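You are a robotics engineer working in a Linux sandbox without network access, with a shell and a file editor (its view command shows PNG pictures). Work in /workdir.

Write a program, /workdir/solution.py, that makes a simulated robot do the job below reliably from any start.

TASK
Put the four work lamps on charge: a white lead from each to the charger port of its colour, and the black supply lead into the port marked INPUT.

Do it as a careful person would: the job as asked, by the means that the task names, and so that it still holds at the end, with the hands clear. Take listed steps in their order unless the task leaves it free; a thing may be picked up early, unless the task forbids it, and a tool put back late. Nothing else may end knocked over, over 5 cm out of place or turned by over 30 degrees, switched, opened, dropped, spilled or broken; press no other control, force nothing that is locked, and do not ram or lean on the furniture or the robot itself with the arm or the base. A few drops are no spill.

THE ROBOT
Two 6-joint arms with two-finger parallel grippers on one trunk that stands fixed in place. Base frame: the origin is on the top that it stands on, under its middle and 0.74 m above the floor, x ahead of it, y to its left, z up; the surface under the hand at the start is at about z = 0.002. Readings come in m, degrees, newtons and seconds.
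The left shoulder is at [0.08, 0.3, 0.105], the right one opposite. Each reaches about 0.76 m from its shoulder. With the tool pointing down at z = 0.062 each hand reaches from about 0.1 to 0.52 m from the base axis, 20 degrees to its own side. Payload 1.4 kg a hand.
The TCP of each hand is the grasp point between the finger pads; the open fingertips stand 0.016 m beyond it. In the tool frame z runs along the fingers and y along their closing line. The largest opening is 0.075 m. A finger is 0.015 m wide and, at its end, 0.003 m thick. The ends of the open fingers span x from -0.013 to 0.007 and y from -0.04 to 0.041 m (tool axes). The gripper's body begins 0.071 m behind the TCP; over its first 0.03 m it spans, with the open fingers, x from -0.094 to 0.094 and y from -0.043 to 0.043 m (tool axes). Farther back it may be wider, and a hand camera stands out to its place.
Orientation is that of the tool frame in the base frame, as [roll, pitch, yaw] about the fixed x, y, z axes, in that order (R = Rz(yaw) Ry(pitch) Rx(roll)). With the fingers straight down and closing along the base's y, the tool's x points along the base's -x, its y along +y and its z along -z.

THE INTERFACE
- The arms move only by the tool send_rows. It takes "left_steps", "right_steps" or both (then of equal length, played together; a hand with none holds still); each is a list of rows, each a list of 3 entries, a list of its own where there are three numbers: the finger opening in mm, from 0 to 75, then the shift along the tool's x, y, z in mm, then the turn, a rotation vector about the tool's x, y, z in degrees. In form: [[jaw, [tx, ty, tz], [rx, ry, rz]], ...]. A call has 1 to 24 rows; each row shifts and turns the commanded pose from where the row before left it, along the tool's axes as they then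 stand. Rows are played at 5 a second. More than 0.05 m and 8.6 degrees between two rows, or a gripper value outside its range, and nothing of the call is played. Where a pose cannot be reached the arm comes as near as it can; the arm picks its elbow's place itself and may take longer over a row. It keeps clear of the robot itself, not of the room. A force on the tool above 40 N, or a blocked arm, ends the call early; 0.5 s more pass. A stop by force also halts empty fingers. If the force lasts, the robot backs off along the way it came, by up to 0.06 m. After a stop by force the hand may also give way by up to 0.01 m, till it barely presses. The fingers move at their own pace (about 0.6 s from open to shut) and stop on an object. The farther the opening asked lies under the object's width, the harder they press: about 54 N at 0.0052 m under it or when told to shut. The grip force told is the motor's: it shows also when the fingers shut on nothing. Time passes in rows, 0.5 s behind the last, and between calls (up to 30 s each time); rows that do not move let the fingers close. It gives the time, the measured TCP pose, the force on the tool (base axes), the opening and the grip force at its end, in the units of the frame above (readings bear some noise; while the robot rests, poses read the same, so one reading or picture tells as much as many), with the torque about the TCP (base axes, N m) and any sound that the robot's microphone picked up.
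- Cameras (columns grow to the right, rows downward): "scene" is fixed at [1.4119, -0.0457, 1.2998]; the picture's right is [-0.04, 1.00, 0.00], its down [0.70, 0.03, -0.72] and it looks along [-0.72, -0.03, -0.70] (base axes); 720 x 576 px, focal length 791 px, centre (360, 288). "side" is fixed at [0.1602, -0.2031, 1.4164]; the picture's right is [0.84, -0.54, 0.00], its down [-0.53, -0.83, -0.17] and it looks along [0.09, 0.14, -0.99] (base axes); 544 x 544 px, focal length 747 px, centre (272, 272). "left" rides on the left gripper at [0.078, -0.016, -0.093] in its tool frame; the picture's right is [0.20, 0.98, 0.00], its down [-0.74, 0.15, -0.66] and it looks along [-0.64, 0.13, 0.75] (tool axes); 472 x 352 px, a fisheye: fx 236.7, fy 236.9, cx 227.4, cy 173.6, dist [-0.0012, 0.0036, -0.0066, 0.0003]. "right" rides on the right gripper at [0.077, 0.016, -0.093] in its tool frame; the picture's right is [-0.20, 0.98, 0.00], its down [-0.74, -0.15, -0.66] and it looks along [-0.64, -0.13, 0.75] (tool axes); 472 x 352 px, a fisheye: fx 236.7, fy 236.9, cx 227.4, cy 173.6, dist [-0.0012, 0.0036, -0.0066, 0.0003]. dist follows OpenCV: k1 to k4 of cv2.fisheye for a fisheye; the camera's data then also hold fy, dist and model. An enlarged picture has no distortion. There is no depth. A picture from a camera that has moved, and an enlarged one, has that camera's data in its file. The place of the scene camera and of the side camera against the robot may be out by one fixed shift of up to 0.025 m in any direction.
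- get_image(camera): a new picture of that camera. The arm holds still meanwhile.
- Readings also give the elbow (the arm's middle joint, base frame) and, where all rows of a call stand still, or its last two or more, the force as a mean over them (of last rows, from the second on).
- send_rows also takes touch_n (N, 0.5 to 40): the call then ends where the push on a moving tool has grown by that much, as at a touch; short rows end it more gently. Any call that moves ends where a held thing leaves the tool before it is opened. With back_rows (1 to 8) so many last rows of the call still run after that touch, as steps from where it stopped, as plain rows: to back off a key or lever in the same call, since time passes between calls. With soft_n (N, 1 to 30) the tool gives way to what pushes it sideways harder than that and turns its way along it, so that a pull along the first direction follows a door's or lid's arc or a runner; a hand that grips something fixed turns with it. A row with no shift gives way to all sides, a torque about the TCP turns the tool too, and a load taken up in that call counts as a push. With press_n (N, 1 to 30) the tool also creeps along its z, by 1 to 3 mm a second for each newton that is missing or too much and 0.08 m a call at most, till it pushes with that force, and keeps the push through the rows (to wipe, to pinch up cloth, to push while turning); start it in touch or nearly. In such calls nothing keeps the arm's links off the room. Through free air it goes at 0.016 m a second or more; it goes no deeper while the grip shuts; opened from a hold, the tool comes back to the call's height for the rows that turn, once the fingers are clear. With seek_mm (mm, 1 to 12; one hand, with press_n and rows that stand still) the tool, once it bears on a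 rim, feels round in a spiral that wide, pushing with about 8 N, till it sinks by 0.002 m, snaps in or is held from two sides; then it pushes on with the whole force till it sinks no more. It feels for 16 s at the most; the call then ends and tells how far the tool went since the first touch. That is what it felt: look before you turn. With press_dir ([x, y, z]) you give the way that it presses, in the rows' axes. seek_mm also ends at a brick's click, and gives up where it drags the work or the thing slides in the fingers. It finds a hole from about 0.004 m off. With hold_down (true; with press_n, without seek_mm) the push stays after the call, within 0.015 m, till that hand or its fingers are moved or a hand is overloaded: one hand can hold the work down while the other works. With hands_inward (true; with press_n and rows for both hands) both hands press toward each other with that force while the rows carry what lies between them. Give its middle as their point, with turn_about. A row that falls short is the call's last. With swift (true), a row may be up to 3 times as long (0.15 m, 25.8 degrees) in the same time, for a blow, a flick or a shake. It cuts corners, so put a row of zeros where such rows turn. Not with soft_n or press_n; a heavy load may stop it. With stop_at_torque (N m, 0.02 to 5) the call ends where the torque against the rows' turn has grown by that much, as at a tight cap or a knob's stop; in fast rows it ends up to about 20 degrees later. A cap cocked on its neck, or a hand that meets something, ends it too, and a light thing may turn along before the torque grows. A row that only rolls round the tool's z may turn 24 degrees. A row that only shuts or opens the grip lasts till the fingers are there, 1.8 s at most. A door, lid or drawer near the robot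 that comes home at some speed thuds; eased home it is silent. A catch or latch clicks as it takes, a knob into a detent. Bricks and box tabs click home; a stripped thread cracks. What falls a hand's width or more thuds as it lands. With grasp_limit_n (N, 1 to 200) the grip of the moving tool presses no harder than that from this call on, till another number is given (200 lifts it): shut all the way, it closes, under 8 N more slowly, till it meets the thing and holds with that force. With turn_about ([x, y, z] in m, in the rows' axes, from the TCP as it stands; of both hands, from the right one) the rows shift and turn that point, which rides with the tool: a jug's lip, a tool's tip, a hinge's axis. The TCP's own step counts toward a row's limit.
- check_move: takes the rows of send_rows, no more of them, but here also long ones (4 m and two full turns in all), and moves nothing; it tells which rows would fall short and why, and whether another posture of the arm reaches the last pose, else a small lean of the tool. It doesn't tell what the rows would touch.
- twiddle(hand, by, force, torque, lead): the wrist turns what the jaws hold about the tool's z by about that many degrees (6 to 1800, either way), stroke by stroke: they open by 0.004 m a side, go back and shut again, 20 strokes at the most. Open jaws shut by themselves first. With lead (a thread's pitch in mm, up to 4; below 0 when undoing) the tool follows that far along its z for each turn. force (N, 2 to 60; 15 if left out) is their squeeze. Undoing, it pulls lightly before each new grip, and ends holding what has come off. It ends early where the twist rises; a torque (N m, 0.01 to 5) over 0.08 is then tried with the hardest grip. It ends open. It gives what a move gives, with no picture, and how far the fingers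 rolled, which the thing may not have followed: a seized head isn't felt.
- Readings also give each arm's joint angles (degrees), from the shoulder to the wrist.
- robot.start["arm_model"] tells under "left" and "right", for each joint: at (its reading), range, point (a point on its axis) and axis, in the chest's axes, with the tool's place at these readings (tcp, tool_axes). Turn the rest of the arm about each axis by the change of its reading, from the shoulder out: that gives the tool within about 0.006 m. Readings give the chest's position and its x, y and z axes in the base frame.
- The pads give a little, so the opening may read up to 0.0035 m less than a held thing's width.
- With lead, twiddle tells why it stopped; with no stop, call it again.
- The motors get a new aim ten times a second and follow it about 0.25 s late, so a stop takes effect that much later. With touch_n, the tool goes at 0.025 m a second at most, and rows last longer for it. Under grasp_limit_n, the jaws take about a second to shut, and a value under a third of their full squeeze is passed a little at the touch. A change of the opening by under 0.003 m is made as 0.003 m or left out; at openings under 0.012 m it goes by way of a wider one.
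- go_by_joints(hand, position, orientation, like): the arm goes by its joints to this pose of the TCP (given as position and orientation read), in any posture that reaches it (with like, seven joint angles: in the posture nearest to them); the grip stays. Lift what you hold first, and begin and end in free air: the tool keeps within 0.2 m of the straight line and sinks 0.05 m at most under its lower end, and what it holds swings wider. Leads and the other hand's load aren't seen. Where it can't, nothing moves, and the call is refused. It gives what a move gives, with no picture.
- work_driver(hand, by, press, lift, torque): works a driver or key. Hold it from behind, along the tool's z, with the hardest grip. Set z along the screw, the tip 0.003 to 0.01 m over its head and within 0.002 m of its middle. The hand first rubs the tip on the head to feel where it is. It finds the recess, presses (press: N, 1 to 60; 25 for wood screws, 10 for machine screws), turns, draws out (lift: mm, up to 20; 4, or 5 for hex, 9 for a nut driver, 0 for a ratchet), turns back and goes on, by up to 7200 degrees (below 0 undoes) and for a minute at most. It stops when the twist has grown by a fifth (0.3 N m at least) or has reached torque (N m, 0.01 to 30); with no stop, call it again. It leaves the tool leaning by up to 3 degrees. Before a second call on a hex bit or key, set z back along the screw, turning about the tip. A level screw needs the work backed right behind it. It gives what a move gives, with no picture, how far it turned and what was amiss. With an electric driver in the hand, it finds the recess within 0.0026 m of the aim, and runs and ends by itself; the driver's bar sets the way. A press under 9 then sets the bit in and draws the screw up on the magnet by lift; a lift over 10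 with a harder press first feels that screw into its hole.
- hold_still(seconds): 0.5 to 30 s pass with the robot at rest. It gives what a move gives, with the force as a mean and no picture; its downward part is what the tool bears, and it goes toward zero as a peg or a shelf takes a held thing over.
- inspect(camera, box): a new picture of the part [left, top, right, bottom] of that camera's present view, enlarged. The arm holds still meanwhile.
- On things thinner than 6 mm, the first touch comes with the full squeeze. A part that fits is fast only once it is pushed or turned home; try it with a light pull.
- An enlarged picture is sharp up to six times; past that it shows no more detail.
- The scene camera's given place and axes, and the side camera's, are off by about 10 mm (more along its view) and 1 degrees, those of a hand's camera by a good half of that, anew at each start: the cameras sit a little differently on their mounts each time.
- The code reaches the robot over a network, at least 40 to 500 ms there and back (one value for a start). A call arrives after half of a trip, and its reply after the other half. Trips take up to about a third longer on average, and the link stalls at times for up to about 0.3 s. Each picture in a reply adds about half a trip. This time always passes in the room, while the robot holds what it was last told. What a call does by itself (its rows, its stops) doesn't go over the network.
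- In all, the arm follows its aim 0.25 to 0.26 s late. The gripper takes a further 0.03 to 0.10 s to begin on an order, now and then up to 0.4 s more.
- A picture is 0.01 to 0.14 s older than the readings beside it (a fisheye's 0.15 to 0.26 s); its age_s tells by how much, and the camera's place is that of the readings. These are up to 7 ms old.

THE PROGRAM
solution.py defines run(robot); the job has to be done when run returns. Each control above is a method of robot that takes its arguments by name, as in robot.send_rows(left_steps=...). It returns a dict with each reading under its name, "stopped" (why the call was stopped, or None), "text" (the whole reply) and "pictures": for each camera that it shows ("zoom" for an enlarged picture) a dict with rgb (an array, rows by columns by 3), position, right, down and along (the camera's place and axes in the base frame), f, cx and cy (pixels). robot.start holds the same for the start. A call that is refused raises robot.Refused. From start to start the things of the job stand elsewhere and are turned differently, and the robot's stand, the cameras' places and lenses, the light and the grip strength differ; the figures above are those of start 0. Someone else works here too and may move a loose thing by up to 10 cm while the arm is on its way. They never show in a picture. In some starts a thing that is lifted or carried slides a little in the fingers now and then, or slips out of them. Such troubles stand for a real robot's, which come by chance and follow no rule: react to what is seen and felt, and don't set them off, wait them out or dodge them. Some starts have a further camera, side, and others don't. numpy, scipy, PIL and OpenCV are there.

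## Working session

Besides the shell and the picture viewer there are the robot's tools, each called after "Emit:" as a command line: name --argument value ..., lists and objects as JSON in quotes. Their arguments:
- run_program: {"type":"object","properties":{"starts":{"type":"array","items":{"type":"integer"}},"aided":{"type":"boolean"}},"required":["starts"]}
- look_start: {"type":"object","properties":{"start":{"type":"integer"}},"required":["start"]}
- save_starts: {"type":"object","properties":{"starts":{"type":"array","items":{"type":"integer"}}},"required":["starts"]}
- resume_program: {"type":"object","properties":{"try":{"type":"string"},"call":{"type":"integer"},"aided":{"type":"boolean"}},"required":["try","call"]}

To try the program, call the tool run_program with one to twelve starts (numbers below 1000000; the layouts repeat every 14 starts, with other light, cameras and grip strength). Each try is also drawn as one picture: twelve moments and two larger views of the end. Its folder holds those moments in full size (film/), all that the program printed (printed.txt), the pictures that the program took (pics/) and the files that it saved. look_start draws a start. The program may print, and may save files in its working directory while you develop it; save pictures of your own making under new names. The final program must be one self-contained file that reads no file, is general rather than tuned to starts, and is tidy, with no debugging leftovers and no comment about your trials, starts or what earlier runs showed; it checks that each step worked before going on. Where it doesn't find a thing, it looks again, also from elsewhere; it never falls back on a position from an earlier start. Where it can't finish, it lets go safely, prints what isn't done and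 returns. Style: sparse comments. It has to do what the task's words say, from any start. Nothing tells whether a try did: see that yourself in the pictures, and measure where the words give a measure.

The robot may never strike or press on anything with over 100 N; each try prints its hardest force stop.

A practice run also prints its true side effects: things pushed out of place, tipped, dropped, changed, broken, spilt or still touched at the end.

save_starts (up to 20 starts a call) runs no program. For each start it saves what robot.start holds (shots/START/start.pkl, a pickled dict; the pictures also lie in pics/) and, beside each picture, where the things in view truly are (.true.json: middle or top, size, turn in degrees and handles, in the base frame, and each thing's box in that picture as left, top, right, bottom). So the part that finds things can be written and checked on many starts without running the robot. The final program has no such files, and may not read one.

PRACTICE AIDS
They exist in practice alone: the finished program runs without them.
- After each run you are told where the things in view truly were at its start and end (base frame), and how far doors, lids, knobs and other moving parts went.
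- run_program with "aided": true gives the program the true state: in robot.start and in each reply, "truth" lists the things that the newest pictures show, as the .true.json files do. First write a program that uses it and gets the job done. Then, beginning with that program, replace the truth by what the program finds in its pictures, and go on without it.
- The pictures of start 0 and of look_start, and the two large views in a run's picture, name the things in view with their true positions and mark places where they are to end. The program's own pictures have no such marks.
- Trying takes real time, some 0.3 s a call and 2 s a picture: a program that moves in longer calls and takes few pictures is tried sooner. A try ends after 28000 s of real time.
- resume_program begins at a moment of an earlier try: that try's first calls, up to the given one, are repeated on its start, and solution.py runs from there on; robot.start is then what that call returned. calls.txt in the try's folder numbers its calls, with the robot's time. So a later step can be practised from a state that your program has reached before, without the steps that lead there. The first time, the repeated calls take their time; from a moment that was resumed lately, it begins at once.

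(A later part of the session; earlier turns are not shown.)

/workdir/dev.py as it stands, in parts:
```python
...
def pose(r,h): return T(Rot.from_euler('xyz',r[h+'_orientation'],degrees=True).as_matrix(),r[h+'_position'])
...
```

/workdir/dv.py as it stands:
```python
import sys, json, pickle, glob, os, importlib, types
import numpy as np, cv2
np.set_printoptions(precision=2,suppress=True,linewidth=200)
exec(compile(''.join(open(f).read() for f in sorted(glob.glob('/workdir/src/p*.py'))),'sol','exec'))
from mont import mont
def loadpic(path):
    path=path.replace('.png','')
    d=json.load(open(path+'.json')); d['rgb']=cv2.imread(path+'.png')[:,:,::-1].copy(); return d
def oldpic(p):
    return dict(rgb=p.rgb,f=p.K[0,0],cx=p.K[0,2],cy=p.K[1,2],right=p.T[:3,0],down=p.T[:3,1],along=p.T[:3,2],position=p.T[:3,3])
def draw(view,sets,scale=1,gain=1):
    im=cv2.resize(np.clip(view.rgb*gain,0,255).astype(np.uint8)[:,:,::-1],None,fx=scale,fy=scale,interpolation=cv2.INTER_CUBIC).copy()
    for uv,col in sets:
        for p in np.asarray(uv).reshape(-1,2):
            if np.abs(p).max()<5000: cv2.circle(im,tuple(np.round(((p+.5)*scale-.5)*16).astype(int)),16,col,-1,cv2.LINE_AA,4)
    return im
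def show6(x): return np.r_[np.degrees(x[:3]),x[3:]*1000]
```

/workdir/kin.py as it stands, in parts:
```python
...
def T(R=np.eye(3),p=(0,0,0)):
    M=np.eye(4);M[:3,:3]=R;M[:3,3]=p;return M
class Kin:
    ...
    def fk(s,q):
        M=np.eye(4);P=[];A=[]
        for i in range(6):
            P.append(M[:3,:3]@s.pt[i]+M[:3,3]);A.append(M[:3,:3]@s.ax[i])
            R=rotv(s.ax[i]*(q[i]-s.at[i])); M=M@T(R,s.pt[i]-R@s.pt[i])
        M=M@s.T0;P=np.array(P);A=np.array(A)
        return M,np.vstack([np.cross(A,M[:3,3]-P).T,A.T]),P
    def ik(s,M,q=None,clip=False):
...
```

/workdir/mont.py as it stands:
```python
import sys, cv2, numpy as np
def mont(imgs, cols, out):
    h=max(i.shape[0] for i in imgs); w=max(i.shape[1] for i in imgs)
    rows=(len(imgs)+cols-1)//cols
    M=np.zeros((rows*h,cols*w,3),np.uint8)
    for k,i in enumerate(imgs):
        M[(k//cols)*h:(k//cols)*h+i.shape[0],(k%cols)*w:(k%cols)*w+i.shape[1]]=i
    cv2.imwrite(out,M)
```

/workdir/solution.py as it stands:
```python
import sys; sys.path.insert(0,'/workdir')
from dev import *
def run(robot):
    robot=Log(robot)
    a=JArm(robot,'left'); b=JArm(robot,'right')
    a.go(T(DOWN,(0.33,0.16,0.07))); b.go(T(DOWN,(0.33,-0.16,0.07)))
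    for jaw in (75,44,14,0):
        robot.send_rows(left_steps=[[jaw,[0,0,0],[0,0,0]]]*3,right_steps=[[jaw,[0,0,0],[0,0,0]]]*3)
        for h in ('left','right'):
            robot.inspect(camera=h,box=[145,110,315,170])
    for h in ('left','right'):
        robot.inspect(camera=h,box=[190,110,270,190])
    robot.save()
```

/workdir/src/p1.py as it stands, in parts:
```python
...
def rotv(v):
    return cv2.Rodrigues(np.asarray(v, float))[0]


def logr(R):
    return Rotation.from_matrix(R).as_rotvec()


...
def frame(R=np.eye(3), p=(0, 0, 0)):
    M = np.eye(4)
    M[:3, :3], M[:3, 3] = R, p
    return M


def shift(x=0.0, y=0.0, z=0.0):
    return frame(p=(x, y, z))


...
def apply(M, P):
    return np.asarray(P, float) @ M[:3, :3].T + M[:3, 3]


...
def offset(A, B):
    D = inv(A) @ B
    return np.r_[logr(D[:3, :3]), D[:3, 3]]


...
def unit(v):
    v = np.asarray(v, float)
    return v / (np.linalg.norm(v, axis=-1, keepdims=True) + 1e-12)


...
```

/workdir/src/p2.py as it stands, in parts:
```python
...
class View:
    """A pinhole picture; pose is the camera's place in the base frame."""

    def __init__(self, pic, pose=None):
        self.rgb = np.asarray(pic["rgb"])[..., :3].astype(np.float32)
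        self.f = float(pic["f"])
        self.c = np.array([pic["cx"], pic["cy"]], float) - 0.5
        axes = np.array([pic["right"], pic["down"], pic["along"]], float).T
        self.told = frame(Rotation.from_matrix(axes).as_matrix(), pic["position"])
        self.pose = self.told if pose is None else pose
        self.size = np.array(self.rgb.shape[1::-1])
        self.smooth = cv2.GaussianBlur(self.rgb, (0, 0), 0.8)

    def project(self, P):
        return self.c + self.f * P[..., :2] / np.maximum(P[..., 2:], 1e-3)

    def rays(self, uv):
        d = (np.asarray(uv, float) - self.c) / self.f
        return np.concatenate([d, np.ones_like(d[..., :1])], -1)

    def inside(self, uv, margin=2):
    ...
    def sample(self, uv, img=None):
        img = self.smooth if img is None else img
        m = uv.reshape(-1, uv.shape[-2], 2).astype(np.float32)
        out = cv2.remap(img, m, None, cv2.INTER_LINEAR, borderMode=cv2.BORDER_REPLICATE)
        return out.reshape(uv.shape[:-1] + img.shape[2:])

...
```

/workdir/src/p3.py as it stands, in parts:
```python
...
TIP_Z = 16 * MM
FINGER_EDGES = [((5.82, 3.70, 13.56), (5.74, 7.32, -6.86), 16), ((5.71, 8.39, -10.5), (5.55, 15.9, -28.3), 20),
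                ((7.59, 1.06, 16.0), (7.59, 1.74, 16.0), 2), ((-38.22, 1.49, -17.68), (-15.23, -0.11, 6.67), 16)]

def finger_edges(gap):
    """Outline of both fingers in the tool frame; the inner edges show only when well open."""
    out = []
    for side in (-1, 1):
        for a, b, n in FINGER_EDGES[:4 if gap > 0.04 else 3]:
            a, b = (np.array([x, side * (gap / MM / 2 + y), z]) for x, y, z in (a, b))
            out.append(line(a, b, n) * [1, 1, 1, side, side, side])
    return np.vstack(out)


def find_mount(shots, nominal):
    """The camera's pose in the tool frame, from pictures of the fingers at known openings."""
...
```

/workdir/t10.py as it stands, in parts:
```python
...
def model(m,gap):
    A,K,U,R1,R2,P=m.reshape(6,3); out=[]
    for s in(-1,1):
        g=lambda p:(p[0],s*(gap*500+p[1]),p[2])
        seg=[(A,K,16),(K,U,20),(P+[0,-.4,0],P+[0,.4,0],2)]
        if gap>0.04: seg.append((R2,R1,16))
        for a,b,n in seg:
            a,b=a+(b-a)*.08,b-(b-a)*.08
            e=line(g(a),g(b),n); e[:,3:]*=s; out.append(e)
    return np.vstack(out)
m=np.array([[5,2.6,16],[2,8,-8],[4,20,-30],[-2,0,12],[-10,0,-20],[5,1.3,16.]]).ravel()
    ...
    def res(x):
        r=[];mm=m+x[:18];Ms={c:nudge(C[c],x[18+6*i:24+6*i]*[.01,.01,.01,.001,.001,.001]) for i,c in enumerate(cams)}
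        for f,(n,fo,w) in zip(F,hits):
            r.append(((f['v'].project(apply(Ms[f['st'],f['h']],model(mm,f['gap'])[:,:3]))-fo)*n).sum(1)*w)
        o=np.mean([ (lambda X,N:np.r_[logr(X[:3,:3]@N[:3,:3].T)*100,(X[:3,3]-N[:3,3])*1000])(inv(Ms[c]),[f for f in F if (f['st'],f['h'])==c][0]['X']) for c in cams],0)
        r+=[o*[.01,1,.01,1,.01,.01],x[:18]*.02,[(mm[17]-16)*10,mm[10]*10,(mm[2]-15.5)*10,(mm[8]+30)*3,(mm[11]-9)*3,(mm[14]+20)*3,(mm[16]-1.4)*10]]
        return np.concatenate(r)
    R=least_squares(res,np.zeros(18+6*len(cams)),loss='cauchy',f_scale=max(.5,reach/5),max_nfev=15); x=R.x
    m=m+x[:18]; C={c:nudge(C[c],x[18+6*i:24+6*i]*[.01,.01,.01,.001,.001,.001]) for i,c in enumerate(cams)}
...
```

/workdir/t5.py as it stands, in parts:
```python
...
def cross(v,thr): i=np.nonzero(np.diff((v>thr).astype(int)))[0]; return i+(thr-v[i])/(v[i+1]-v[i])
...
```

View /workdir/v/a.png

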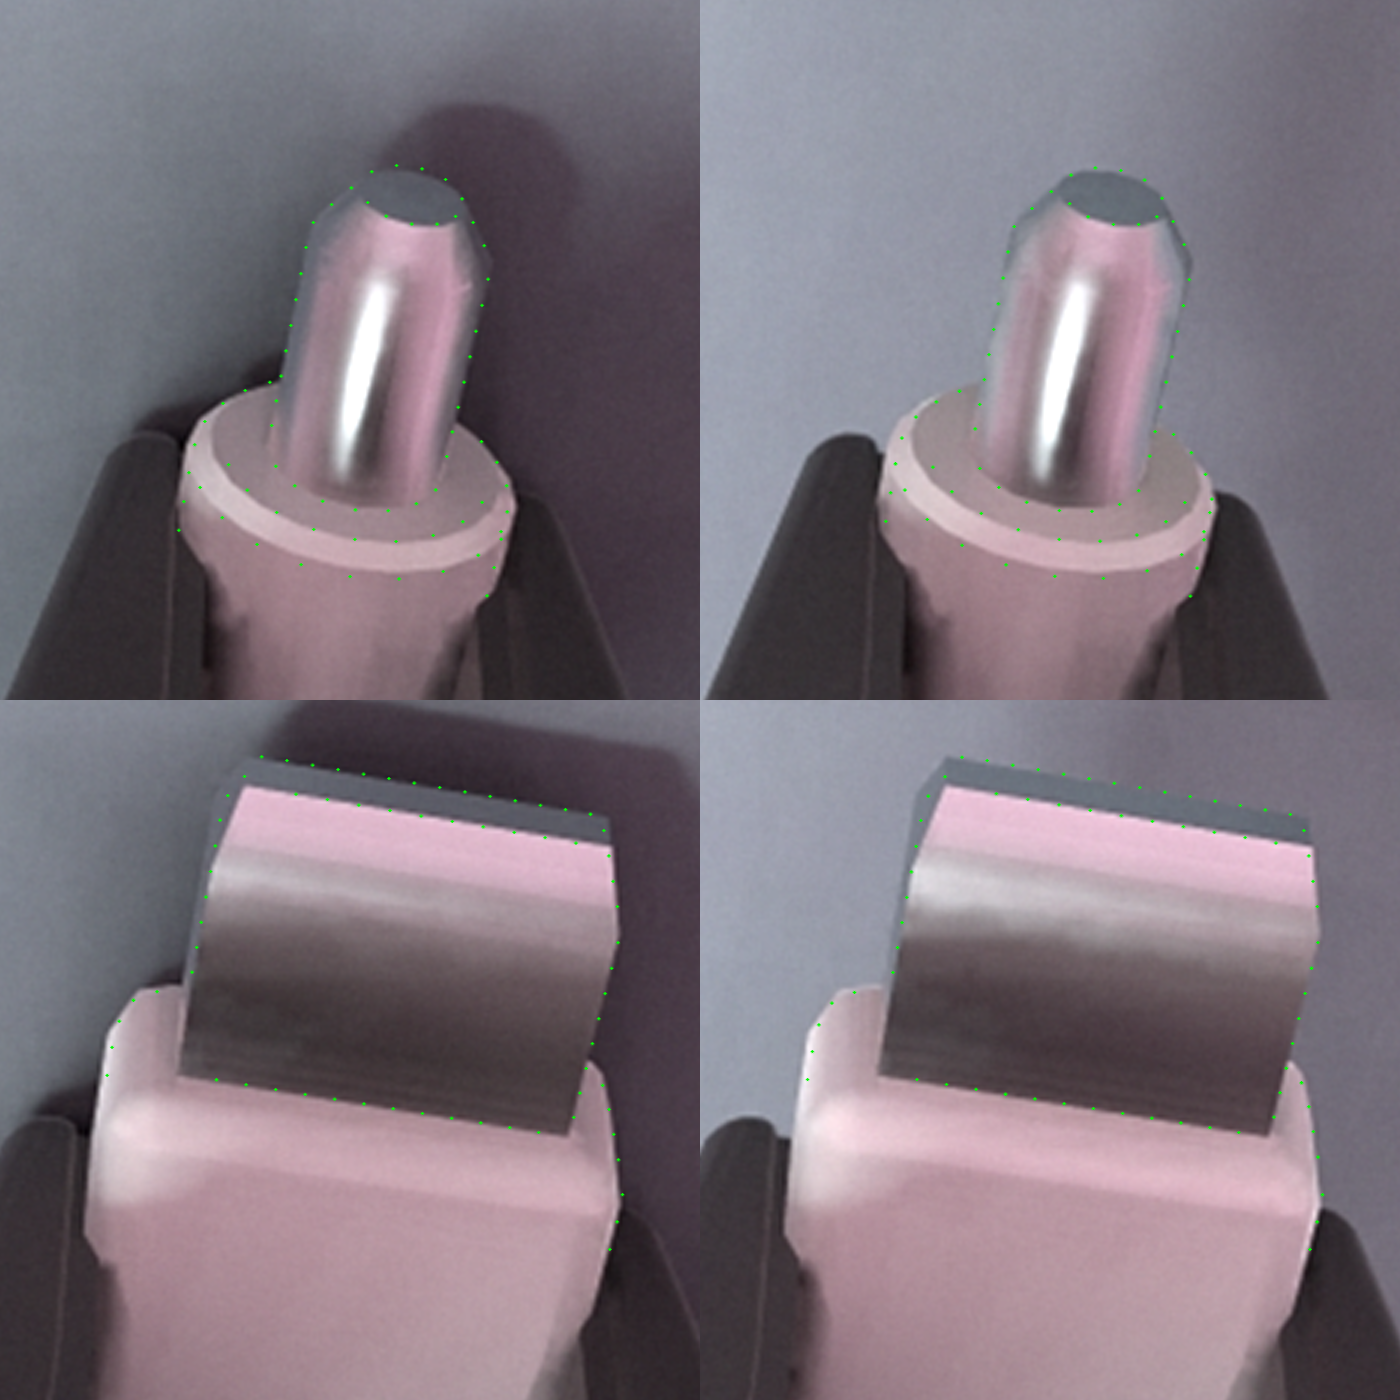

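```bash
cd /workdir; ls runs/*/log.pkl; cat > t13.py <<'E'
from dev import *
import glob
S=pickle.load(open('shots/2/start.pkl','rb'))
for f in sorted(glob.glob('runs/00[3-6]*/log.pkl')):
    L=pickle.load(open(f,'rb')); 
    for h in('left','right'):
        k=Kin(S['arm_model'][h],np.array(S['chest position'])); cmd=pose(S,h); E=[];Tq=[]
        for l in L:
            r=l['r']
            if l['call']=='send_rows' and h+'_steps' in l['kw']:
                if r['stopped']: break
                for row in l['kw'][h+'_steps']: cmd=cmd@T(rotv(np.radians(row[2])),np.array(row[1])/1000)
                q0=np.radians(r[h+'_joint angles'])[[0,1,3,4,5,6]]; q=k.ik(pose(r,h),q0)[0]; qc,e=k.ik(cmd,q)
                J=k.fk(q)[1]; E.append(qc-q); Tq.append(J.T@np.r_[r[h+'_ft_force'],r[h+'_torque']])
        if len(E)<5: continue
        E=np.array(E);Tq=np.array(Tq); print(f,h,len(E))
        for j in range(6):
            p=np.polyfit(E[:,j],Tq[:,j],1); print('  ',j,p,np.std(Tq[:,j]-np.polyval(p,E[:,j])).round(2),np.degrees([E[:,j].min(),E[:,j].max()]))
print(S['arm_model']['left'])
E
python t13.py
```

```text
runs/005_start2/log.pkl
runs/006_start2/log.pkl
runs/007_start1/log.pkl
runs/007_start12/log.pkl
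runs/007_start8/log.pkl
runs/008_start11/log.pkl
runs/008_start12/log.pkl
runs/008_start3/log.pkl
runs/005_start2/log.pkl left 80
   0 [-29.29  -0.  ] 0.19 [-0.38  0.28]
   1 [-8.88 -0.04] 0.36 [-1.54  1.  ]
   2 [-68.15   0.41] 0.64 [-1.12  0.74]
   3 [-7.12  0.26] 0.52 [-1.95  0.57]
   4 [-5.7   0.05] 0.1 [-0.73  0.85]
   5 [-4.89 -0.03] 0.07 [-0.81  1.57]
runs/006_start2/log.pkl left 74
   0 [-6.27  0.04] 0.17 [-0.21  0.48]
   1 [-2.14  0.21] 0.35 [-1.35  1.24]
   2 [-64.8    0.17] 0.64 [-1.46  0.5 ]
   3 [-8.98  0.12] 0.52 [-1.59  1.06]
   4 [-2.81  0.01] 0.1 [-0.19  1.49]
   5 [-7.96 -0.  ] 0.07 [-0.33  1.44]
{'at': [0.47, 25.19, 0.0, 76.2, 79.2, 89.47, 0.88], 'range': [[-148.0, 173.0], [-88.0, 118.0], [0.0, 0.0], [2.0, 175.0], [-88.0, 88.0], [2.0, 178.0], [-118.0, 118.0]], 'point': [[0.06, 0.3, -0.0409], [0.08, 0.2998, 0.0], [0.08, 0.2998, 0.0], [0.1924, 0.2989, 0.2389], [0.4444, 0.2968, 0.2494], [0.4831, 0.2966, 0.175], [0.4432, 0.2966, 0.1401]], 'axis': [[0.0, 0.0, -1.0], [0.0081, 1.0, 0.0], [0.0, 0.0, 0.0], [0.0081, 1.0, 0.0], [0.0081, 1.0, 0.0], [0.9999, -0.0081, -0.0103], [0.0104, 0.0092, 0.9999]], 'slides': [False, False, False, False, False, False, False], 'tcp': [0.3979, 0.295, 0.0095], 'tool_axes': [[-0.9999, -0.0073, 0.0104], [-0.0074, 0.9999, -0.0091], [-0.0104, -0.0092, -0.9999]]}
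```

```bash
cd /workdir; cat > t14.py <<'E'
from dv import *
ims=[]
for s in range(14):
    S=pickle.load(open(f'shots/{s}/start.pkl','rb')); p=S['pictures']['scene']; v=View(p)
    print(s,np.array(p['position']),np.array(p['along']),p['f'],'side' in S['pictures'])
    g=np.stack(np.meshgrid(np.linspace(0,.6,240),np.linspace(-.55,.45,400),indexing='ij'),-1); P=np.concatenate([g,g[...,:1]*0+.005],-1)
    ims.append(v.sample(v.project(apply(inv(v.told),P)),v.rgb).astype(np.uint8)[:,:,::-1])
mont(ims,4,'v/a.png')
E
python t14.py
```

```text
0 [ 1.41 -0.05  1.3 ] [-0.72 -0.03 -0.7 ] 791.3 True
1 [0.7  0.09 0.87] [-0.52 -0.19 -0.83] 627.2 True
2 [0.71 0.18 0.79] [-0.56 -0.3  -0.77] 648.6 True
3 [ 1.47 -0.26  1.12] [-0.79  0.12 -0.61] 791.3 True
4 [0.86 0.38 0.55] [-0.67 -0.59 -0.46] 791.3 True
5 [ 0.9  -0.03  0.68] [-0.77 -0.03 -0.64] 688.8 True
6 [ 0.95 -0.07  0.6 ] [-0.84 -0.02 -0.55] 638.1 True
7 [0.92 0.3  0.47] [-0.81 -0.43 -0.4 ] 738.0 True
8 [0.87 0.44 0.33] [-0.75 -0.62 -0.25] 765.6 True
9 [1.15 0.08 0.87] [-0.78 -0.13 -0.61] 791.3 True
10 [1.19 0.24 0.86] [-0.75 -0.28 -0.6 ] 791.3 True
11 [1.55 0.34 0.94] [-0.82 -0.26 -0.51] 791.3 True
12 [ 1.33 -0.04  1.33] [-0.69 -0.03 -0.72] 791.3 True
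13 [ 1.4  -0.12  1.24] [-0.73  0.03 -0.68] 791.3 True
```

View /workdir/v/a.png

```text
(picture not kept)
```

```bash
cd /workdir; ls src; ls runs/007_start1/pics | head -40; python - <<'E'
import pickle
L=pickle.load(open('/workdir/runs/007_start1/log.pkl','rb'))
for l in L:
    if l['call'] in('inspect','get_image'): print(l['kw'],l['note'],last)
    else: last=(l['r']['left_position'],l['r']['right_position'])
E
```

```text
p1.py
p2.py
p3.py
p4.py
000_left.json
000_left.png
000_right.json
000_right.png
000_scene.json
000_scene.png
000_side.json
000_side.png
003_zoom.json
003_zoom.png
004_zoom.json
004_zoom.png
006_zoom.json
006_zoom.png
007_zoom.json
007_zoom.png
008_zoom.json
008_zoom.png
009_zoom.json
009_zoom.png
010_zoom.json
010_zoom.png
011_zoom.json
011_zoom.png
012_zoom.json
012_zoom.png
013_zoom.json
013_zoom.png
014_zoom.json
014_zoom.png
015_zoom.json
015_zoom.png
016_zoom.json
016_zoom.png
017_zoom.json
017_zoom.png
018_zoom.json
018_zoom.png
019_zoom.json
019_zoom.png
{'camera': 'scene', 'box': [129, 195, 289, 323]} None ([0.329, 0.5214, 0.1304], [0.328, -0.5167, 0.132])
{'camera': 'scene', 'box': [182, 212, 342, 340]} None ([0.329, 0.5214, 0.1304], [0.328, -0.5167, 0.132])
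{'camera': 'scene', 'box': [245, 229, 405, 357]} None ([0.329, 0.5214, 0.1304], [0.328, -0.5167, 0.132])
{'camera': 'scene', 'box': [292, 243, 452, 371]} None ([0.329, 0.5214, 0.1304], [0.328, -0.5167, 0.132])
{'camera': 'scene', 'box': [389, 276, 549, 404]} None ([0.329, 0.5214, 0.1304], [0.328, -0.5167, 0.132])
{'camera': 'scene', 'box': [455, 296, 615, 424]} None ([0.329, 0.5214, 0.1304], [0.328, -0.5167, 0.132])
{'camera': 'scene', 'box': [354, 240, 514, 368]} None ([0.329, 0.5214, 0.1304], [0.328, -0.5167, 0.132])
{'camera': 'scene', 'box': [499, 284, 659, 412]} None ([0.329, 0.5214, 0.1304], [0.328, -0.5167, 0.132])
{'camera': 'scene', 'box': [252, 299, 412, 427]} None ([0.329, 0.5214, 0.1304], [0.328, -0.5167, 0.132])
{'camera': 'side', 'box': [416, 177, 537, 298]} None ([0.329, 0.5214, 0.1304], [0.328, -0.5167, 0.132])
{'camera': 'side', 'box': [366, 199, 487, 320]} None ([0.329, 0.5214, 0.1304], [0.328, -0.5167, 0.132])
{'camera': 'side', 'box': [311, 230, 432, 351]} None ([0.329, 0.5214, 0.1304], [0.328, -0.5167, 0.132])
{'camera': 'side', 'box': [268, 249, 389, 370]} None ([0.329, 0.5214, 0.1304], [0.328, -0.5167, 0.132])
{'camera': 'side', 'box': [178, 281, 299, 402]} None ([0.329, 0.5214, 0.1304], [0.328, -0.5167, 0.132])
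{'camera': 'side', 'box': [122, 306, 243, 427]} None ([0.329, 0.5214, 0.1304], [0.328, -0.5167, 0.132])
{'camera': 'side', 'box': [229, 292, 350, 413]} None ([0.329, 0.5214, 0.1304], [0.328, -0.5167, 0.132])
{'camera': 'side', 'box': [101, 349, 222, 470]} None ([0.329, 0.5214, 0.1304], [0.328, -0.5167, 0.132])
{'camera': 'side', 'box': [259, 192, 379, 313]} None ([0.329, 0.5214, 0.1304], [0.328, -0.5167, 0.132])
{'camera': 'left'} None ([0.2442, 0.1444, 0.0974], [0.2509, -0.2989, 0.0985])
{'camera': 'right'} None ([0.2442, 0.1444, 0.0974], [0.2509, -0.2989, 0.0985])
```

```bash
cd /workdir; python - <<'E'
import re
s=open('t10.py').read()
s=s.replace("r+=[o*[.01,1,.01,1,.01,.01],x[:18]*.02,[(mm[17]-16)*10,mm[10]*10,(mm[2]-15.5)*10,(mm[8]+30)*3,(mm[11]-9)*3,(mm[14]+20)*3,(mm[16]-1.4)*10]]",
"r+=[o*[.01,1,.01,1,.01,.01],x[:18]*.02,[(mm[17]-15.8)*10,(mm[15]-mm[0]+.2)*10,mm[10]*10,(mm[2]-14)*10,(mm[8]+32)*3,(mm[11]-9)*3,(mm[14]+20)*3,(mm[16]-1.4)*10]]")
s=s.replace("loss='cauchy',f_scale=max(.5,reach/5),max_nfev=15","loss='soft_l1',f_scale=max(.3,reach/10),max_nfev=25")
s+='''
A,K,U,R1,R2,P=m.reshape(6,3)
print([(tuple((a+(b-a)*.08).round(2).tolist()),tuple((b-(b-a)*.08).round(2).tolist())) for a,b in [(A,K),(K,U),(P+[0,-.4,0],P+[0,.4,0]),(R2,R1)]])
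'''
open('t10.py','w').write(s)
E
python t10.py | tail -16
cat > src/p7.py <<'E'
# ---------------------------------------------------------------- arms

JOINTS = [0, 1, 3, 4, 5, 6]


class Stuck(Exception):
    """A step could not be done."""


class Arm:
    """Poses are given in the base frame; tilt and lift correct what the motors read."""

    def __init__(self, robot, side):
        self.robot, self.side = robot, side
        model, chest = robot.start["arm_model"][side], np.array(robot.start["chest position"])
        self.home = np.radians(model["at"])[JOINTS]
        self.limits = np.radians(model["range"])[JOINTS]
        self.points = np.array(model["point"])[JOINTS] + chest
        self.axes = unit(np.array(model["axis"])[JOINTS])
        self.rest = frame(Rotation.from_matrix(np.array(model["tool_axes"]).T).as_matrix(), model["tcp"] + chest)
        self.rising = np.radians([0.3, 0.85, 0.6, 0.55, 0.55, 0.7])
        self.falling = -np.radians([0.3, 1.15, 1.0, 0.6, 0.55, 0.7])
        self.tilt, self.lift = np.eye(3), 0.0
        self.jaw, self.lost = 75.0, False
        self.take(robot.start)
        self.command = self.read.copy()
        self.mount = self.nominal = inv(self.read) @ View(robot.start["pictures"][side]).told

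    def take(self, reply):
        side = self.side
        self.read = frame(Rotation.from_euler("xyz", reply[side + "_orientation"], degrees=True).as_matrix(),
                          reply[side + "_position"])
        self.q = self.solve(self.read, np.radians(reply[side + "_joint angles"])[JOINTS])[0]
        self.gap, self.force = reply[side + "_finger_gap"], np.array(reply[side + "_ft_force"])
        self.reply = reply

    @property
    def pose(self):
        return frame(self.tilt @ self.read[:3, :3], self.read[:3, 3] + EZ * self.lift)

    def forward(self, q):
        M, points, axes = np.eye(4), [], []
        for point, axis, turn in zip(self.points, self.axes, q - self.home):
            points.append(apply(M, point))
            axes.append(M[:3, :3] @ axis)
            R = rotv(axis * turn)
            M = M @ frame(R, point - R @ point)
        M, axes = M @ self.rest, np.array(axes)
        return M, np.vstack([np.cross(axes, M[:3, 3] - points).T, axes.T])

    def solve(self, M, q):
        q, scale = q.copy(), np.array([1, 1, 1, 0.2, 0.2, 0.2])
        for _ in range(40):
            at, J = self.forward(q)
            e = np.r_[M[:3, 3] - at[:3, 3], logr(M[:3, :3] @ at[:3, :3].T)] * scale
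            if np.abs(e).max() < 2e-6:
                break
            J = J * scale[:, None]
            step = np.linalg.solve(J.T @ J + 1e-5 * np.eye(6), J.T @ e)
            q += step * min(1, 0.3 / np.abs(step).max())
        return q, np.abs(e).max()

    def joints(self, M, q=None):
        read = frame(self.tilt.T @ M[:3, :3], M[:3, 3] - EZ * self.lift)
        return self.solve(read, self.q if q is None else q)

    def reaches(self, M, spare=0.012):
        """Whether the pose, and one a little farther out, lie inside the joints' ranges."""
        out = unit((M[:3, 3] - self.points[0]) * [1, 1, 0]) * spare
        for target in (M, shift(*out) @ M):
            q, miss = self.joints(target, self.home)
            if miss > 1e-4 or (q < self.limits[:, 0] + 0.02).any() or (q > self.limits[:, 1] - 0.02).any():
                return False
        return True

    def send(self, poses, **options):
        rows = []
        for M in poses:
            move, turn = M[:3, 3] - self.command[:3, 3], logr(M[:3, :3] @ self.command[:3, :3].T)
            n = int(max(np.linalg.norm(move) / 0.048, np.linalg.norm(turn) / 0.145)) + 1
            R = self.command[:3, :3]
            for _ in range(n):
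                rows.append([float(self.jaw), (R.T @ move / n / MM).tolist(), np.degrees(R.T @ turn / n).tolist()])
                R = rotv(turn / n) @ R
            self.command = M
        for i in range(0, len(rows), 24):
            self.take(self.robot.send_rows(**{self.side + "_steps": rows[i:i + 24]}, **options))
            if self.reply["stopped"]:
                self.lost = True
                log("stopped", self.side, self.reply["stopped"])  #D
                return False
        return True

    def drive(self, qs, **options):
        return self.send([self.forward(q)[0] for q in qs], **options)

    def path(self, stops, step):
        """Joint angles along straight lines through the stops."""
        at, qs = self.pose, [self.q]
        for M in stops:
            move, turn = M[:3, 3] - at[:3, 3], logr(M[:3, :3] @ at[:3, :3].T)
            n = int(max(np.linalg.norm(move) / step, np.linalg.norm(turn) / (4 * step))) + 1
            for k in np.arange(1, n + 1) / n:
                q, miss = self.joints(frame(rotv(turn * k) @ at[:3, :3], at[:3, 3] + move * k), qs[-1])
                if miss > 0.004:
                    raise Stuck("a pose is out of reach")
                qs.append(np.clip(q, self.limits[:, 0] + 0.02, self.limits[:, 1] - 0.02))
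            at = M
        return qs

    def lead(self, qs):
        """The path's commands: each joint is led by its friction, on the side that it moves to."""
        middle, band = (self.rising + self.falling) / 2, (self.rising - self.falling) / 2
        side, out = np.zeros(6), []
        for a, b in zip(qs, qs[1:]):
            side = np.where(np.abs(b - a) > [6e-4, 6e-4, 6e-4, 1e-3, 1e-3, 3e-3], np.sign(b - a), side)
            out.append(b + middle + band * side)
        return out, side

    def move(self, *stops, step=0.03, free=True):
        """Goes through the stops and comes to rest; in free air it learns the joints' friction."""
        qs = self.path(stops, step)
        commands, side = self.lead(qs)
        if not self.drive(commands + commands[-1:] * 2 + [qs[-1] + (self.rising + self.falling) / 2]):
            raise Stuck("the arm met something")
        if free:
            short = np.clip(qs[-1] - self.q, -0.006, 0.006) * np.where(np.abs(qs[-1] - qs[0]) > 0.005, 0.7, 0.35)
            self.rising = np.clip(self.rising + short * (side > 0), -0.01, 0.05)
            self.falling = np.clip(self.falling + short * (side < 0), -0.05, 0.01)
        log("move", self.side, stops[-1][:3, 3] / MM, "err", (self.pose[:3, 3] - stops[-1][:3, 3]) / MM, np.degrees(self.q - qs[-1]), np.degrees(qs[-1] - qs[0]), lv=2)  #D

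    def grip(self, jaw):
        self.jaw = jaw
        self.send([self.command] * 2)

    def look(self, box):
        pic = self.robot.inspect(camera=self.side, box=[int(v) for v in box])["pictures"]["zoom"]
        view = View(pic, self.pose @ self.mount)
        keep(self, view, box)  #D
        return view


E
```

```text
4 0.11895772851537312
3 0.11401283976681445
3 0.1148215482297292
[[  5.82   3.1   14.  ]
 [  5.7    7.67 -11.7 ]
 [  5.55  16.22 -32.  ]
 [-10.32  -0.35   8.98]
 [-37.85   1.4  -20.  ]
 [  5.64   1.4   15.8 ]]
(3, 'left') [ 0.27  0.03 -0.19] [ 0.71  1.59 -1.1 ]
(3, 'right') [ 0.06 -0.39  0.13] [-6.9   3.14  8.23]
(11, 'left') [-0.46  0.48  0.01] [ 0.13 -0.6   8.91]
(11, 'right') [-0.03  0.02 -0.17] [6.48 3.59 3.98]
(12, 'left') [ 0.39 -0.09  0.72] [-0.11  4.88  8.12]
(12, 'right') [-0.36 -0.04  0.2 ] [-0.3   0.81 -2.93]
[((5.81, 3.46, 11.94), (5.71, 7.3, -9.64)), ((5.69, 8.35, -13.32), (5.56, 15.53, -30.38)), ((5.64, 1.06, 15.8), (5.64, 1.74, 15.8)), ((-35.64, 1.26, -17.68), (-12.52, -0.21, 6.66))]
```

```bash
cd /workdir; python - <<'E'
s=open('src/p3.py').read()
a=s.index('FINGER_EDGES = '); b=s.index('\n\n\ndef finger_edges')
s=s[:a]+'''FINGER_EDGES = [((5.81, 3.46, 11.94), (5.71, 7.3, -9.64), 16), ((5.69, 8.35, -13.32), (5.56, 15.53, -30.38), 20),
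                ((5.64, 1.06, 15.8), (5.64, 1.74, 15.8), 2), ((-35.64, 1.26, -17.68), (-12.52, -0.21, 6.66), 16)]'''+s[b:]
open('src/p3.py','w').write(s)
s=open('src/p2.py').read()
s=s.replace('"""A pinhole picture; pose is the camera\'s place in the base frame."""','"""A picture; pose is the camera\'s place in the base frame."""')
s=s.replace('''        self.f = float(pic["f"])
''','''        self.f = float(pic["f"])
        self.fy, self.dist = float(pic.get("fy", self.f)), pic.get("dist")
''')
s=s.replace('''        return self.c + self.f * P[..., :2] / np.maximum(P[..., 2:], 1e-3)

    def rays(self, uv):
        d = (np.asarray(uv, float) - self.c) / self.f
        return np.concatenate([d, np.ones_like(d[..., :1])], -1)
''','''        if self.dist is None:
            return self.c + self.f * P[..., :2] / np.maximum(P[..., 2:], 1e-3)
        r = np.linalg.norm(P[..., :2], axis=-1, keepdims=True) + 1e-9
        angle = np.arctan2(r, P[..., 2:])
        angle = angle * (1 + sum(k * angle ** (2 * i + 2) for i, k in enumerate(self.dist)))
        return self.c + (self.f, self.fy) * P[..., :2] * angle / r
''')
open('src/p2.py','w').write(s)
s=open('src/p7.py').read()
s=s.replace('''    def look(self, box):
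        pic = self.robot.inspect(camera=self.side, box=[int(v) for v in box])["pictures"]["zoom"]
''','''    def look(self, box=None):
        if box is None:
            pic = self.robot.get_image(camera=self.side)["pictures"][self.side]
        else:
            pic = self.robot.inspect(camera=self.side, box=[int(v) for v in box])["pictures"]["zoom"]
''')
s=s.replace("keep(self, view, box)  #D","keep(self, view, pic, box)  #D")
open('src/p7.py','w').write(s)
E
cat > src/p0.py <<'E'
import pickle, sys, traceback, time  #D
KEPT = []; LOGS = []; NOTE = ['']; ARMS = {}  #D
def log(*a, lv=1):  #D
    import numpy as np  #D
    with np.printoptions(precision=2, suppress=True, linewidth=250):  #D
        t = max([x.reply['t'] for x in ARMS.values()] or [0])  #D
        s = '%6.1f ' % t + ' '.join(('%.3g' % x if isinstance(x, float) else str(x)) for x in a)  #D
    with open('log.txt', 'a') as f: f.write(('   ' if lv > 1 else '') + s + '\n')  #D
def keep(arm, view, pic, box):  #D
    import os  #D
    os.makedirs('k', exist_ok=True); n = len(KEPT); KEPT.append(0); ARMS[arm.side] = arm  #D
    who = '/'.join(f.name for f in traceback.extract_stack()[-5:-2])  #D
    pickle.dump(dict(pic=dict(pic), pose=view.pose, side=arm.side, mount=arm.mount, nominal=arm.nominal, read=arm.read, q=arm.q, gap=arm.gap, box=box, who=who, note=NOTE[0], t=arm.reply['t']), open('k/%03d.pkl' % n, 'wb'))  #D
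    log('pic', n, arm.side, who, lv=2)  #D
E
cat >> dv.py <<'E'
def kept(run,n):
    d=pickle.load(open(f'/workdir/runs/{run}/k/{n:03d}.pkl','rb')); v=View(d['pic'],d['pose']); v.d=d; return v
def allkept(run): return [kept(run,i) for i in range(len(glob.glob(f'/workdir/runs/{run}/k/*.pkl')))]
def u8(a): return np.clip(a,0,255).astype(np.uint8)[:,:,::-1].copy()
E
cat > build.py <<'E'
import glob,sys
s=''.join(open(f).read() for f in sorted(glob.glob('/workdir/src/p*.py')))
if len(sys.argv)>1 and sys.argv[1]=='final':
    s=''.join(l for l in s.splitlines(True) if not l.rstrip().endswith('#D'))
elif len(sys.argv)>1: s+='\n'+open(sys.argv[1]).read()
compile(s,'s','exec')
open('/workdir/solution.py','w').write(s.rstrip()+'\n')
E
cat > e1.py <<'E'
def run(robot):
    for side,s in(('left',1),('right',-1)):
        a=Arm(robot,side)
        a.move(frame(DOWN,(0.33,s*0.2,0.08)))
        shots=[]
        for jaw in(66,20):
            a.grip(jaw); shots.append((a.look([140,100,320,215]),a.gap))
        a.mount,q=find_mount(shots,a.nominal); log(side,offset(a.nominal,a.mount)*[57,57,57,1e3,1e3,1e3],q)
        a.grip(75)
        ys=(0.22,0.03) if s>0 else (-0.18,-0.38)
        for x,y,z in((0.33,ys[1],0.12),(0.21,ys[1],0.16),(0.21,ys[0],0.16),(0.33,ys[0],0.12)):
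            M=frame(DOWN,(x,y,z)); log(x,y,z,a.reaches(M))
            a.move(M); a.look()
            if x<0.3: a.look([0,0,472,352])
        a.grip(15)
        for y in((0.095,-0.05) if s>0 else (-0.18,-0.115,-0.26)):
            a.move(frame(DOWN,(0.29,y,0.09)),frame(DOWN,(0.275,y,0.045)))
            a.look([110,0,400,60] if abs(y+0.115)>0.08 else [20,0,452,200])
            a.move(frame(DOWN,(0.29,y,0.09)))
        a.move(frame(DOWN,(0.3,s*0.45,0.12)))
E
python build.py e1.py
```

```text
(no output)
```

Emit:
run_program --starts '[2,7,10]'

```text
start 2: the program ran to its end; ended at 63 s after 51 calls; force stops 0; side effects: none; picture: runs/009_start2/film.png
truly, at the start (base frame, m): white lead middle [0.391, -0.332, 0.004]; white flat plug middle [0.283, -0.324, 0.007], turned 100.0 degrees; white round plug middle [0.292, -0.377, 0.007], turned 100.0 degrees; white lead middle [0.434, -0.149, 0.004]; white flat plug middle [0.326, -0.164, 0.007], turned 112.0 degrees; white round plug middle [0.346, -0.214, 0.007], turned 112.0 degrees; white lead middle [0.455, 0.071, 0.004]; white flat plug middle [0.351, 0.04, 0.007], turned 92.0 degrees; white round plug middle [0.348, 0.094, 0.007], turned 92.0 degrees; white lead middle [0.382, 0.21, 0.004]; white flat plug middle [0.273, 0.203, 0.007], turned 79.0 degrees; white round plug middle [0.283, 0.256, 0.007], turned 79.0 degrees; black supply lead middle [0.348, -0.025, 0.004]; black round plug middle [0.295, -0.095, 0.007], turned 96.0 degrees; lantern deck middle [0.382, 0.468, 0.028], turned 82.0 degrees; led board middle [0.211, 0.382, 0.043], turned 90.0 degrees
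truly, at the end (base frame, m): white lead middle [0.391, -0.332, 0.004]; white flat plug middle [0.283, -0.324, 0.007], turned 100.0 degrees; white round plug middle [0.292, -0.377, 0.007], turned 100.0 degrees; white lead middle [0.434, -0.149, 0.004]; white flat plug middle [0.326, -0.164, 0.007], turned 112.0 degrees; white round plug middle [0.346, -0.214, 0.007], turned 112.0 degrees; white lead middle [0.455, 0.071, 0.004]; white flat plug middle [0.351, 0.04, 0.007], turned 92.0 degrees; white round plug middle [0.348, 0.094, 0.007], turned 92.0 degrees; white lead middle [0.382, 0.21, 0.004]; white flat plug middle [0.273, 0.203, 0.007], turned 79.0 degrees; white round plug middle [0.283, 0.256, 0.007], turned 79.0 degrees; black supply lead middle [0.348, -0.025, 0.004]; black round plug middle [0.295, -0.095, 0.007], turned 96.0 degrees; led board middle [0.211, 0.466, 0.043], turned 90.0 degrees; led board middle [0.211, 0.424, 0.043], turned 90.0 degrees

start 7: the program ran to its end; ended at 69 s after 51 calls; force stops 0; side effects: none; picture: runs/009_start7/film.png
truly, at the start (base frame, m): white lead middle [0.447, -0.338, 0.004]; white flat plug middle [0.338, -0.347, 0.007], turned 105.0 degrees; white round plug middle [0.355, -0.397, 0.007], turned 110.0 degrees; white lead middle [0.494, -0.235, 0.002]; white flat plug middle [0.379, -0.206, 0.007], turned 80.0 degrees; white round plug middle [0.397, -0.263, 0.007], turned 91.0 degrees; white lead middle [0.378, -0.043, 0.004]; white flat plug middle [0.269, -0.057, 0.007], turned 83.0 degrees; white round plug middle [0.275, -0.004, 0.007], turned 83.0 degrees; white lead middle [0.397, 0.106, 0.004]; white flat plug middle [0.289, 0.089, 0.007], turned 85.0 degrees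; white round plug middle [0.294, 0.143, 0.007], turned 85.0 degrees; black supply lead middle [0.35, -0.038, 0.006]; black round plug middle [0.309, -0.139, 0.007], turned 90.0 degrees; lantern deck middle [0.382, 0.468, 0.028], turned 82.0 degrees; led board middle [0.211, 0.382, 0.043], turned 90.0 degrees
truly, at the end (base frame, m): white lead middle [0.447, -0.338, 0.004]; white flat plug middle [0.338, -0.347, 0.007], turned 105.0 degrees; white round plug middle [0.355, -0.397, 0.007], turned 110.0 degrees; white lead middle [0.494, -0.235, 0.002]; white flat plug middle [0.379, -0.206, 0.007], turned 80.0 degrees; white round plug middle [0.397, -0.263, 0.007], turned 91.0 degrees; white lead middle [0.378, -0.043, 0.004]; white flat plug middle [0.269, -0.057, 0.007], turned 83.0 degrees; white round plug middle [0.275, -0.004, 0.007], turned 83.0 degrees; white lead middle [0.397, 0.106, 0.004]; white flat plug middle [0.289, 0.089, 0.007], turned 85.0 degrees; white round plug middle [0.294, 0.143, 0.007], turned 85.0 degrees; black supply lead middle [0.35, -0.038, 0.006]; black round plug middle [0.309, -0.139, 0.007], turned 90.0 degrees; led board middle [0.211, 0.466, 0.043], turned 90.0 degrees; lantern deck middle [0.382, 0.468, 0.028], turned 82.0 degrees

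start 10: the program ran to its end; ended at 68 s after 51 calls; force stops 0; side effects: none; picture: runs/009_start10/film.png
truly, at the start (base frame, m): white lead middle [0.426, -0.427, 0.004]; white flat plug middle [0.353, -0.346, 0.007], turned 56.0 degrees; white round plug middle [0.323, -0.39, 0.007], turned 56.0 degrees; white lead middle [0.426, -0.218, 0.004]; white flat plug middle [0.321, -0.247, 0.007], turned 120.0 degrees; white round plug middle [0.347, -0.294, 0.007], turned 120.0 degrees; white lead middle [0.501, 0.108, 0.0]; white flat plug middle [0.418, 0.038, 0.007], turned 116.0 degrees; white round plug middle [0.395, 0.086, 0.007], turned 116.0 degrees; white lead middle [0.421, 0.134, 0.006]; white flat plug middle [0.315, 0.093, 0.007], turned 82.0 degrees; white round plug middle [0.322, 0.147, 0.007], turned 82.0 degrees; black supply lead middle [0.348, -0.047, 0.004]; black round plug middle [0.308, -0.154, 0.007], turned 82.0 degrees; lantern deck middle [0.382, 0.468, 0.028], turned 82.0 degrees; yellow work lamp middle [0.212, -0.267, 0.028], turned 88.0 degrees
truly, at the end (base frame, m): white lead middle [0.426, -0.427, 0.004]; white flat plug middle [0.353, -0.346, 0.007], turned 56.0 degrees; white round plug middle [0.323, -0.39, 0.007], turned 56.0 degrees; white lead middle [0.426, -0.218, 0.004]; white flat plug middle [0.321, -0.247, 0.007], turned 120.0 degrees; white round plug middle [0.347, -0.294, 0.007], turned 120.0 degrees; white lead middle [0.501, 0.108, 0.0]; white flat plug middle [0.418, 0.038, 0.007], turned 116.0 degrees; white round plug middle [0.395, 0.086, 0.007], turned 116.0 degrees; white lead middle [0.421, 0.134, 0.006]; white flat plug middle [0.315, 0.093, 0.007], turned 82.0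 degrees; white round plug middle [0.322, 0.147, 0.007], turned 82.0 degrees; black supply lead middle [0.348, -0.047, 0.004]; black round plug middle [0.308, -0.154, 0.007], turned 82.0 degrees; lantern deck middle [0.382, 0.468, 0.028], turned 82.0 degrees; led board middle [0.211, 0.466, 0.043], turned 90.0 degrees
```

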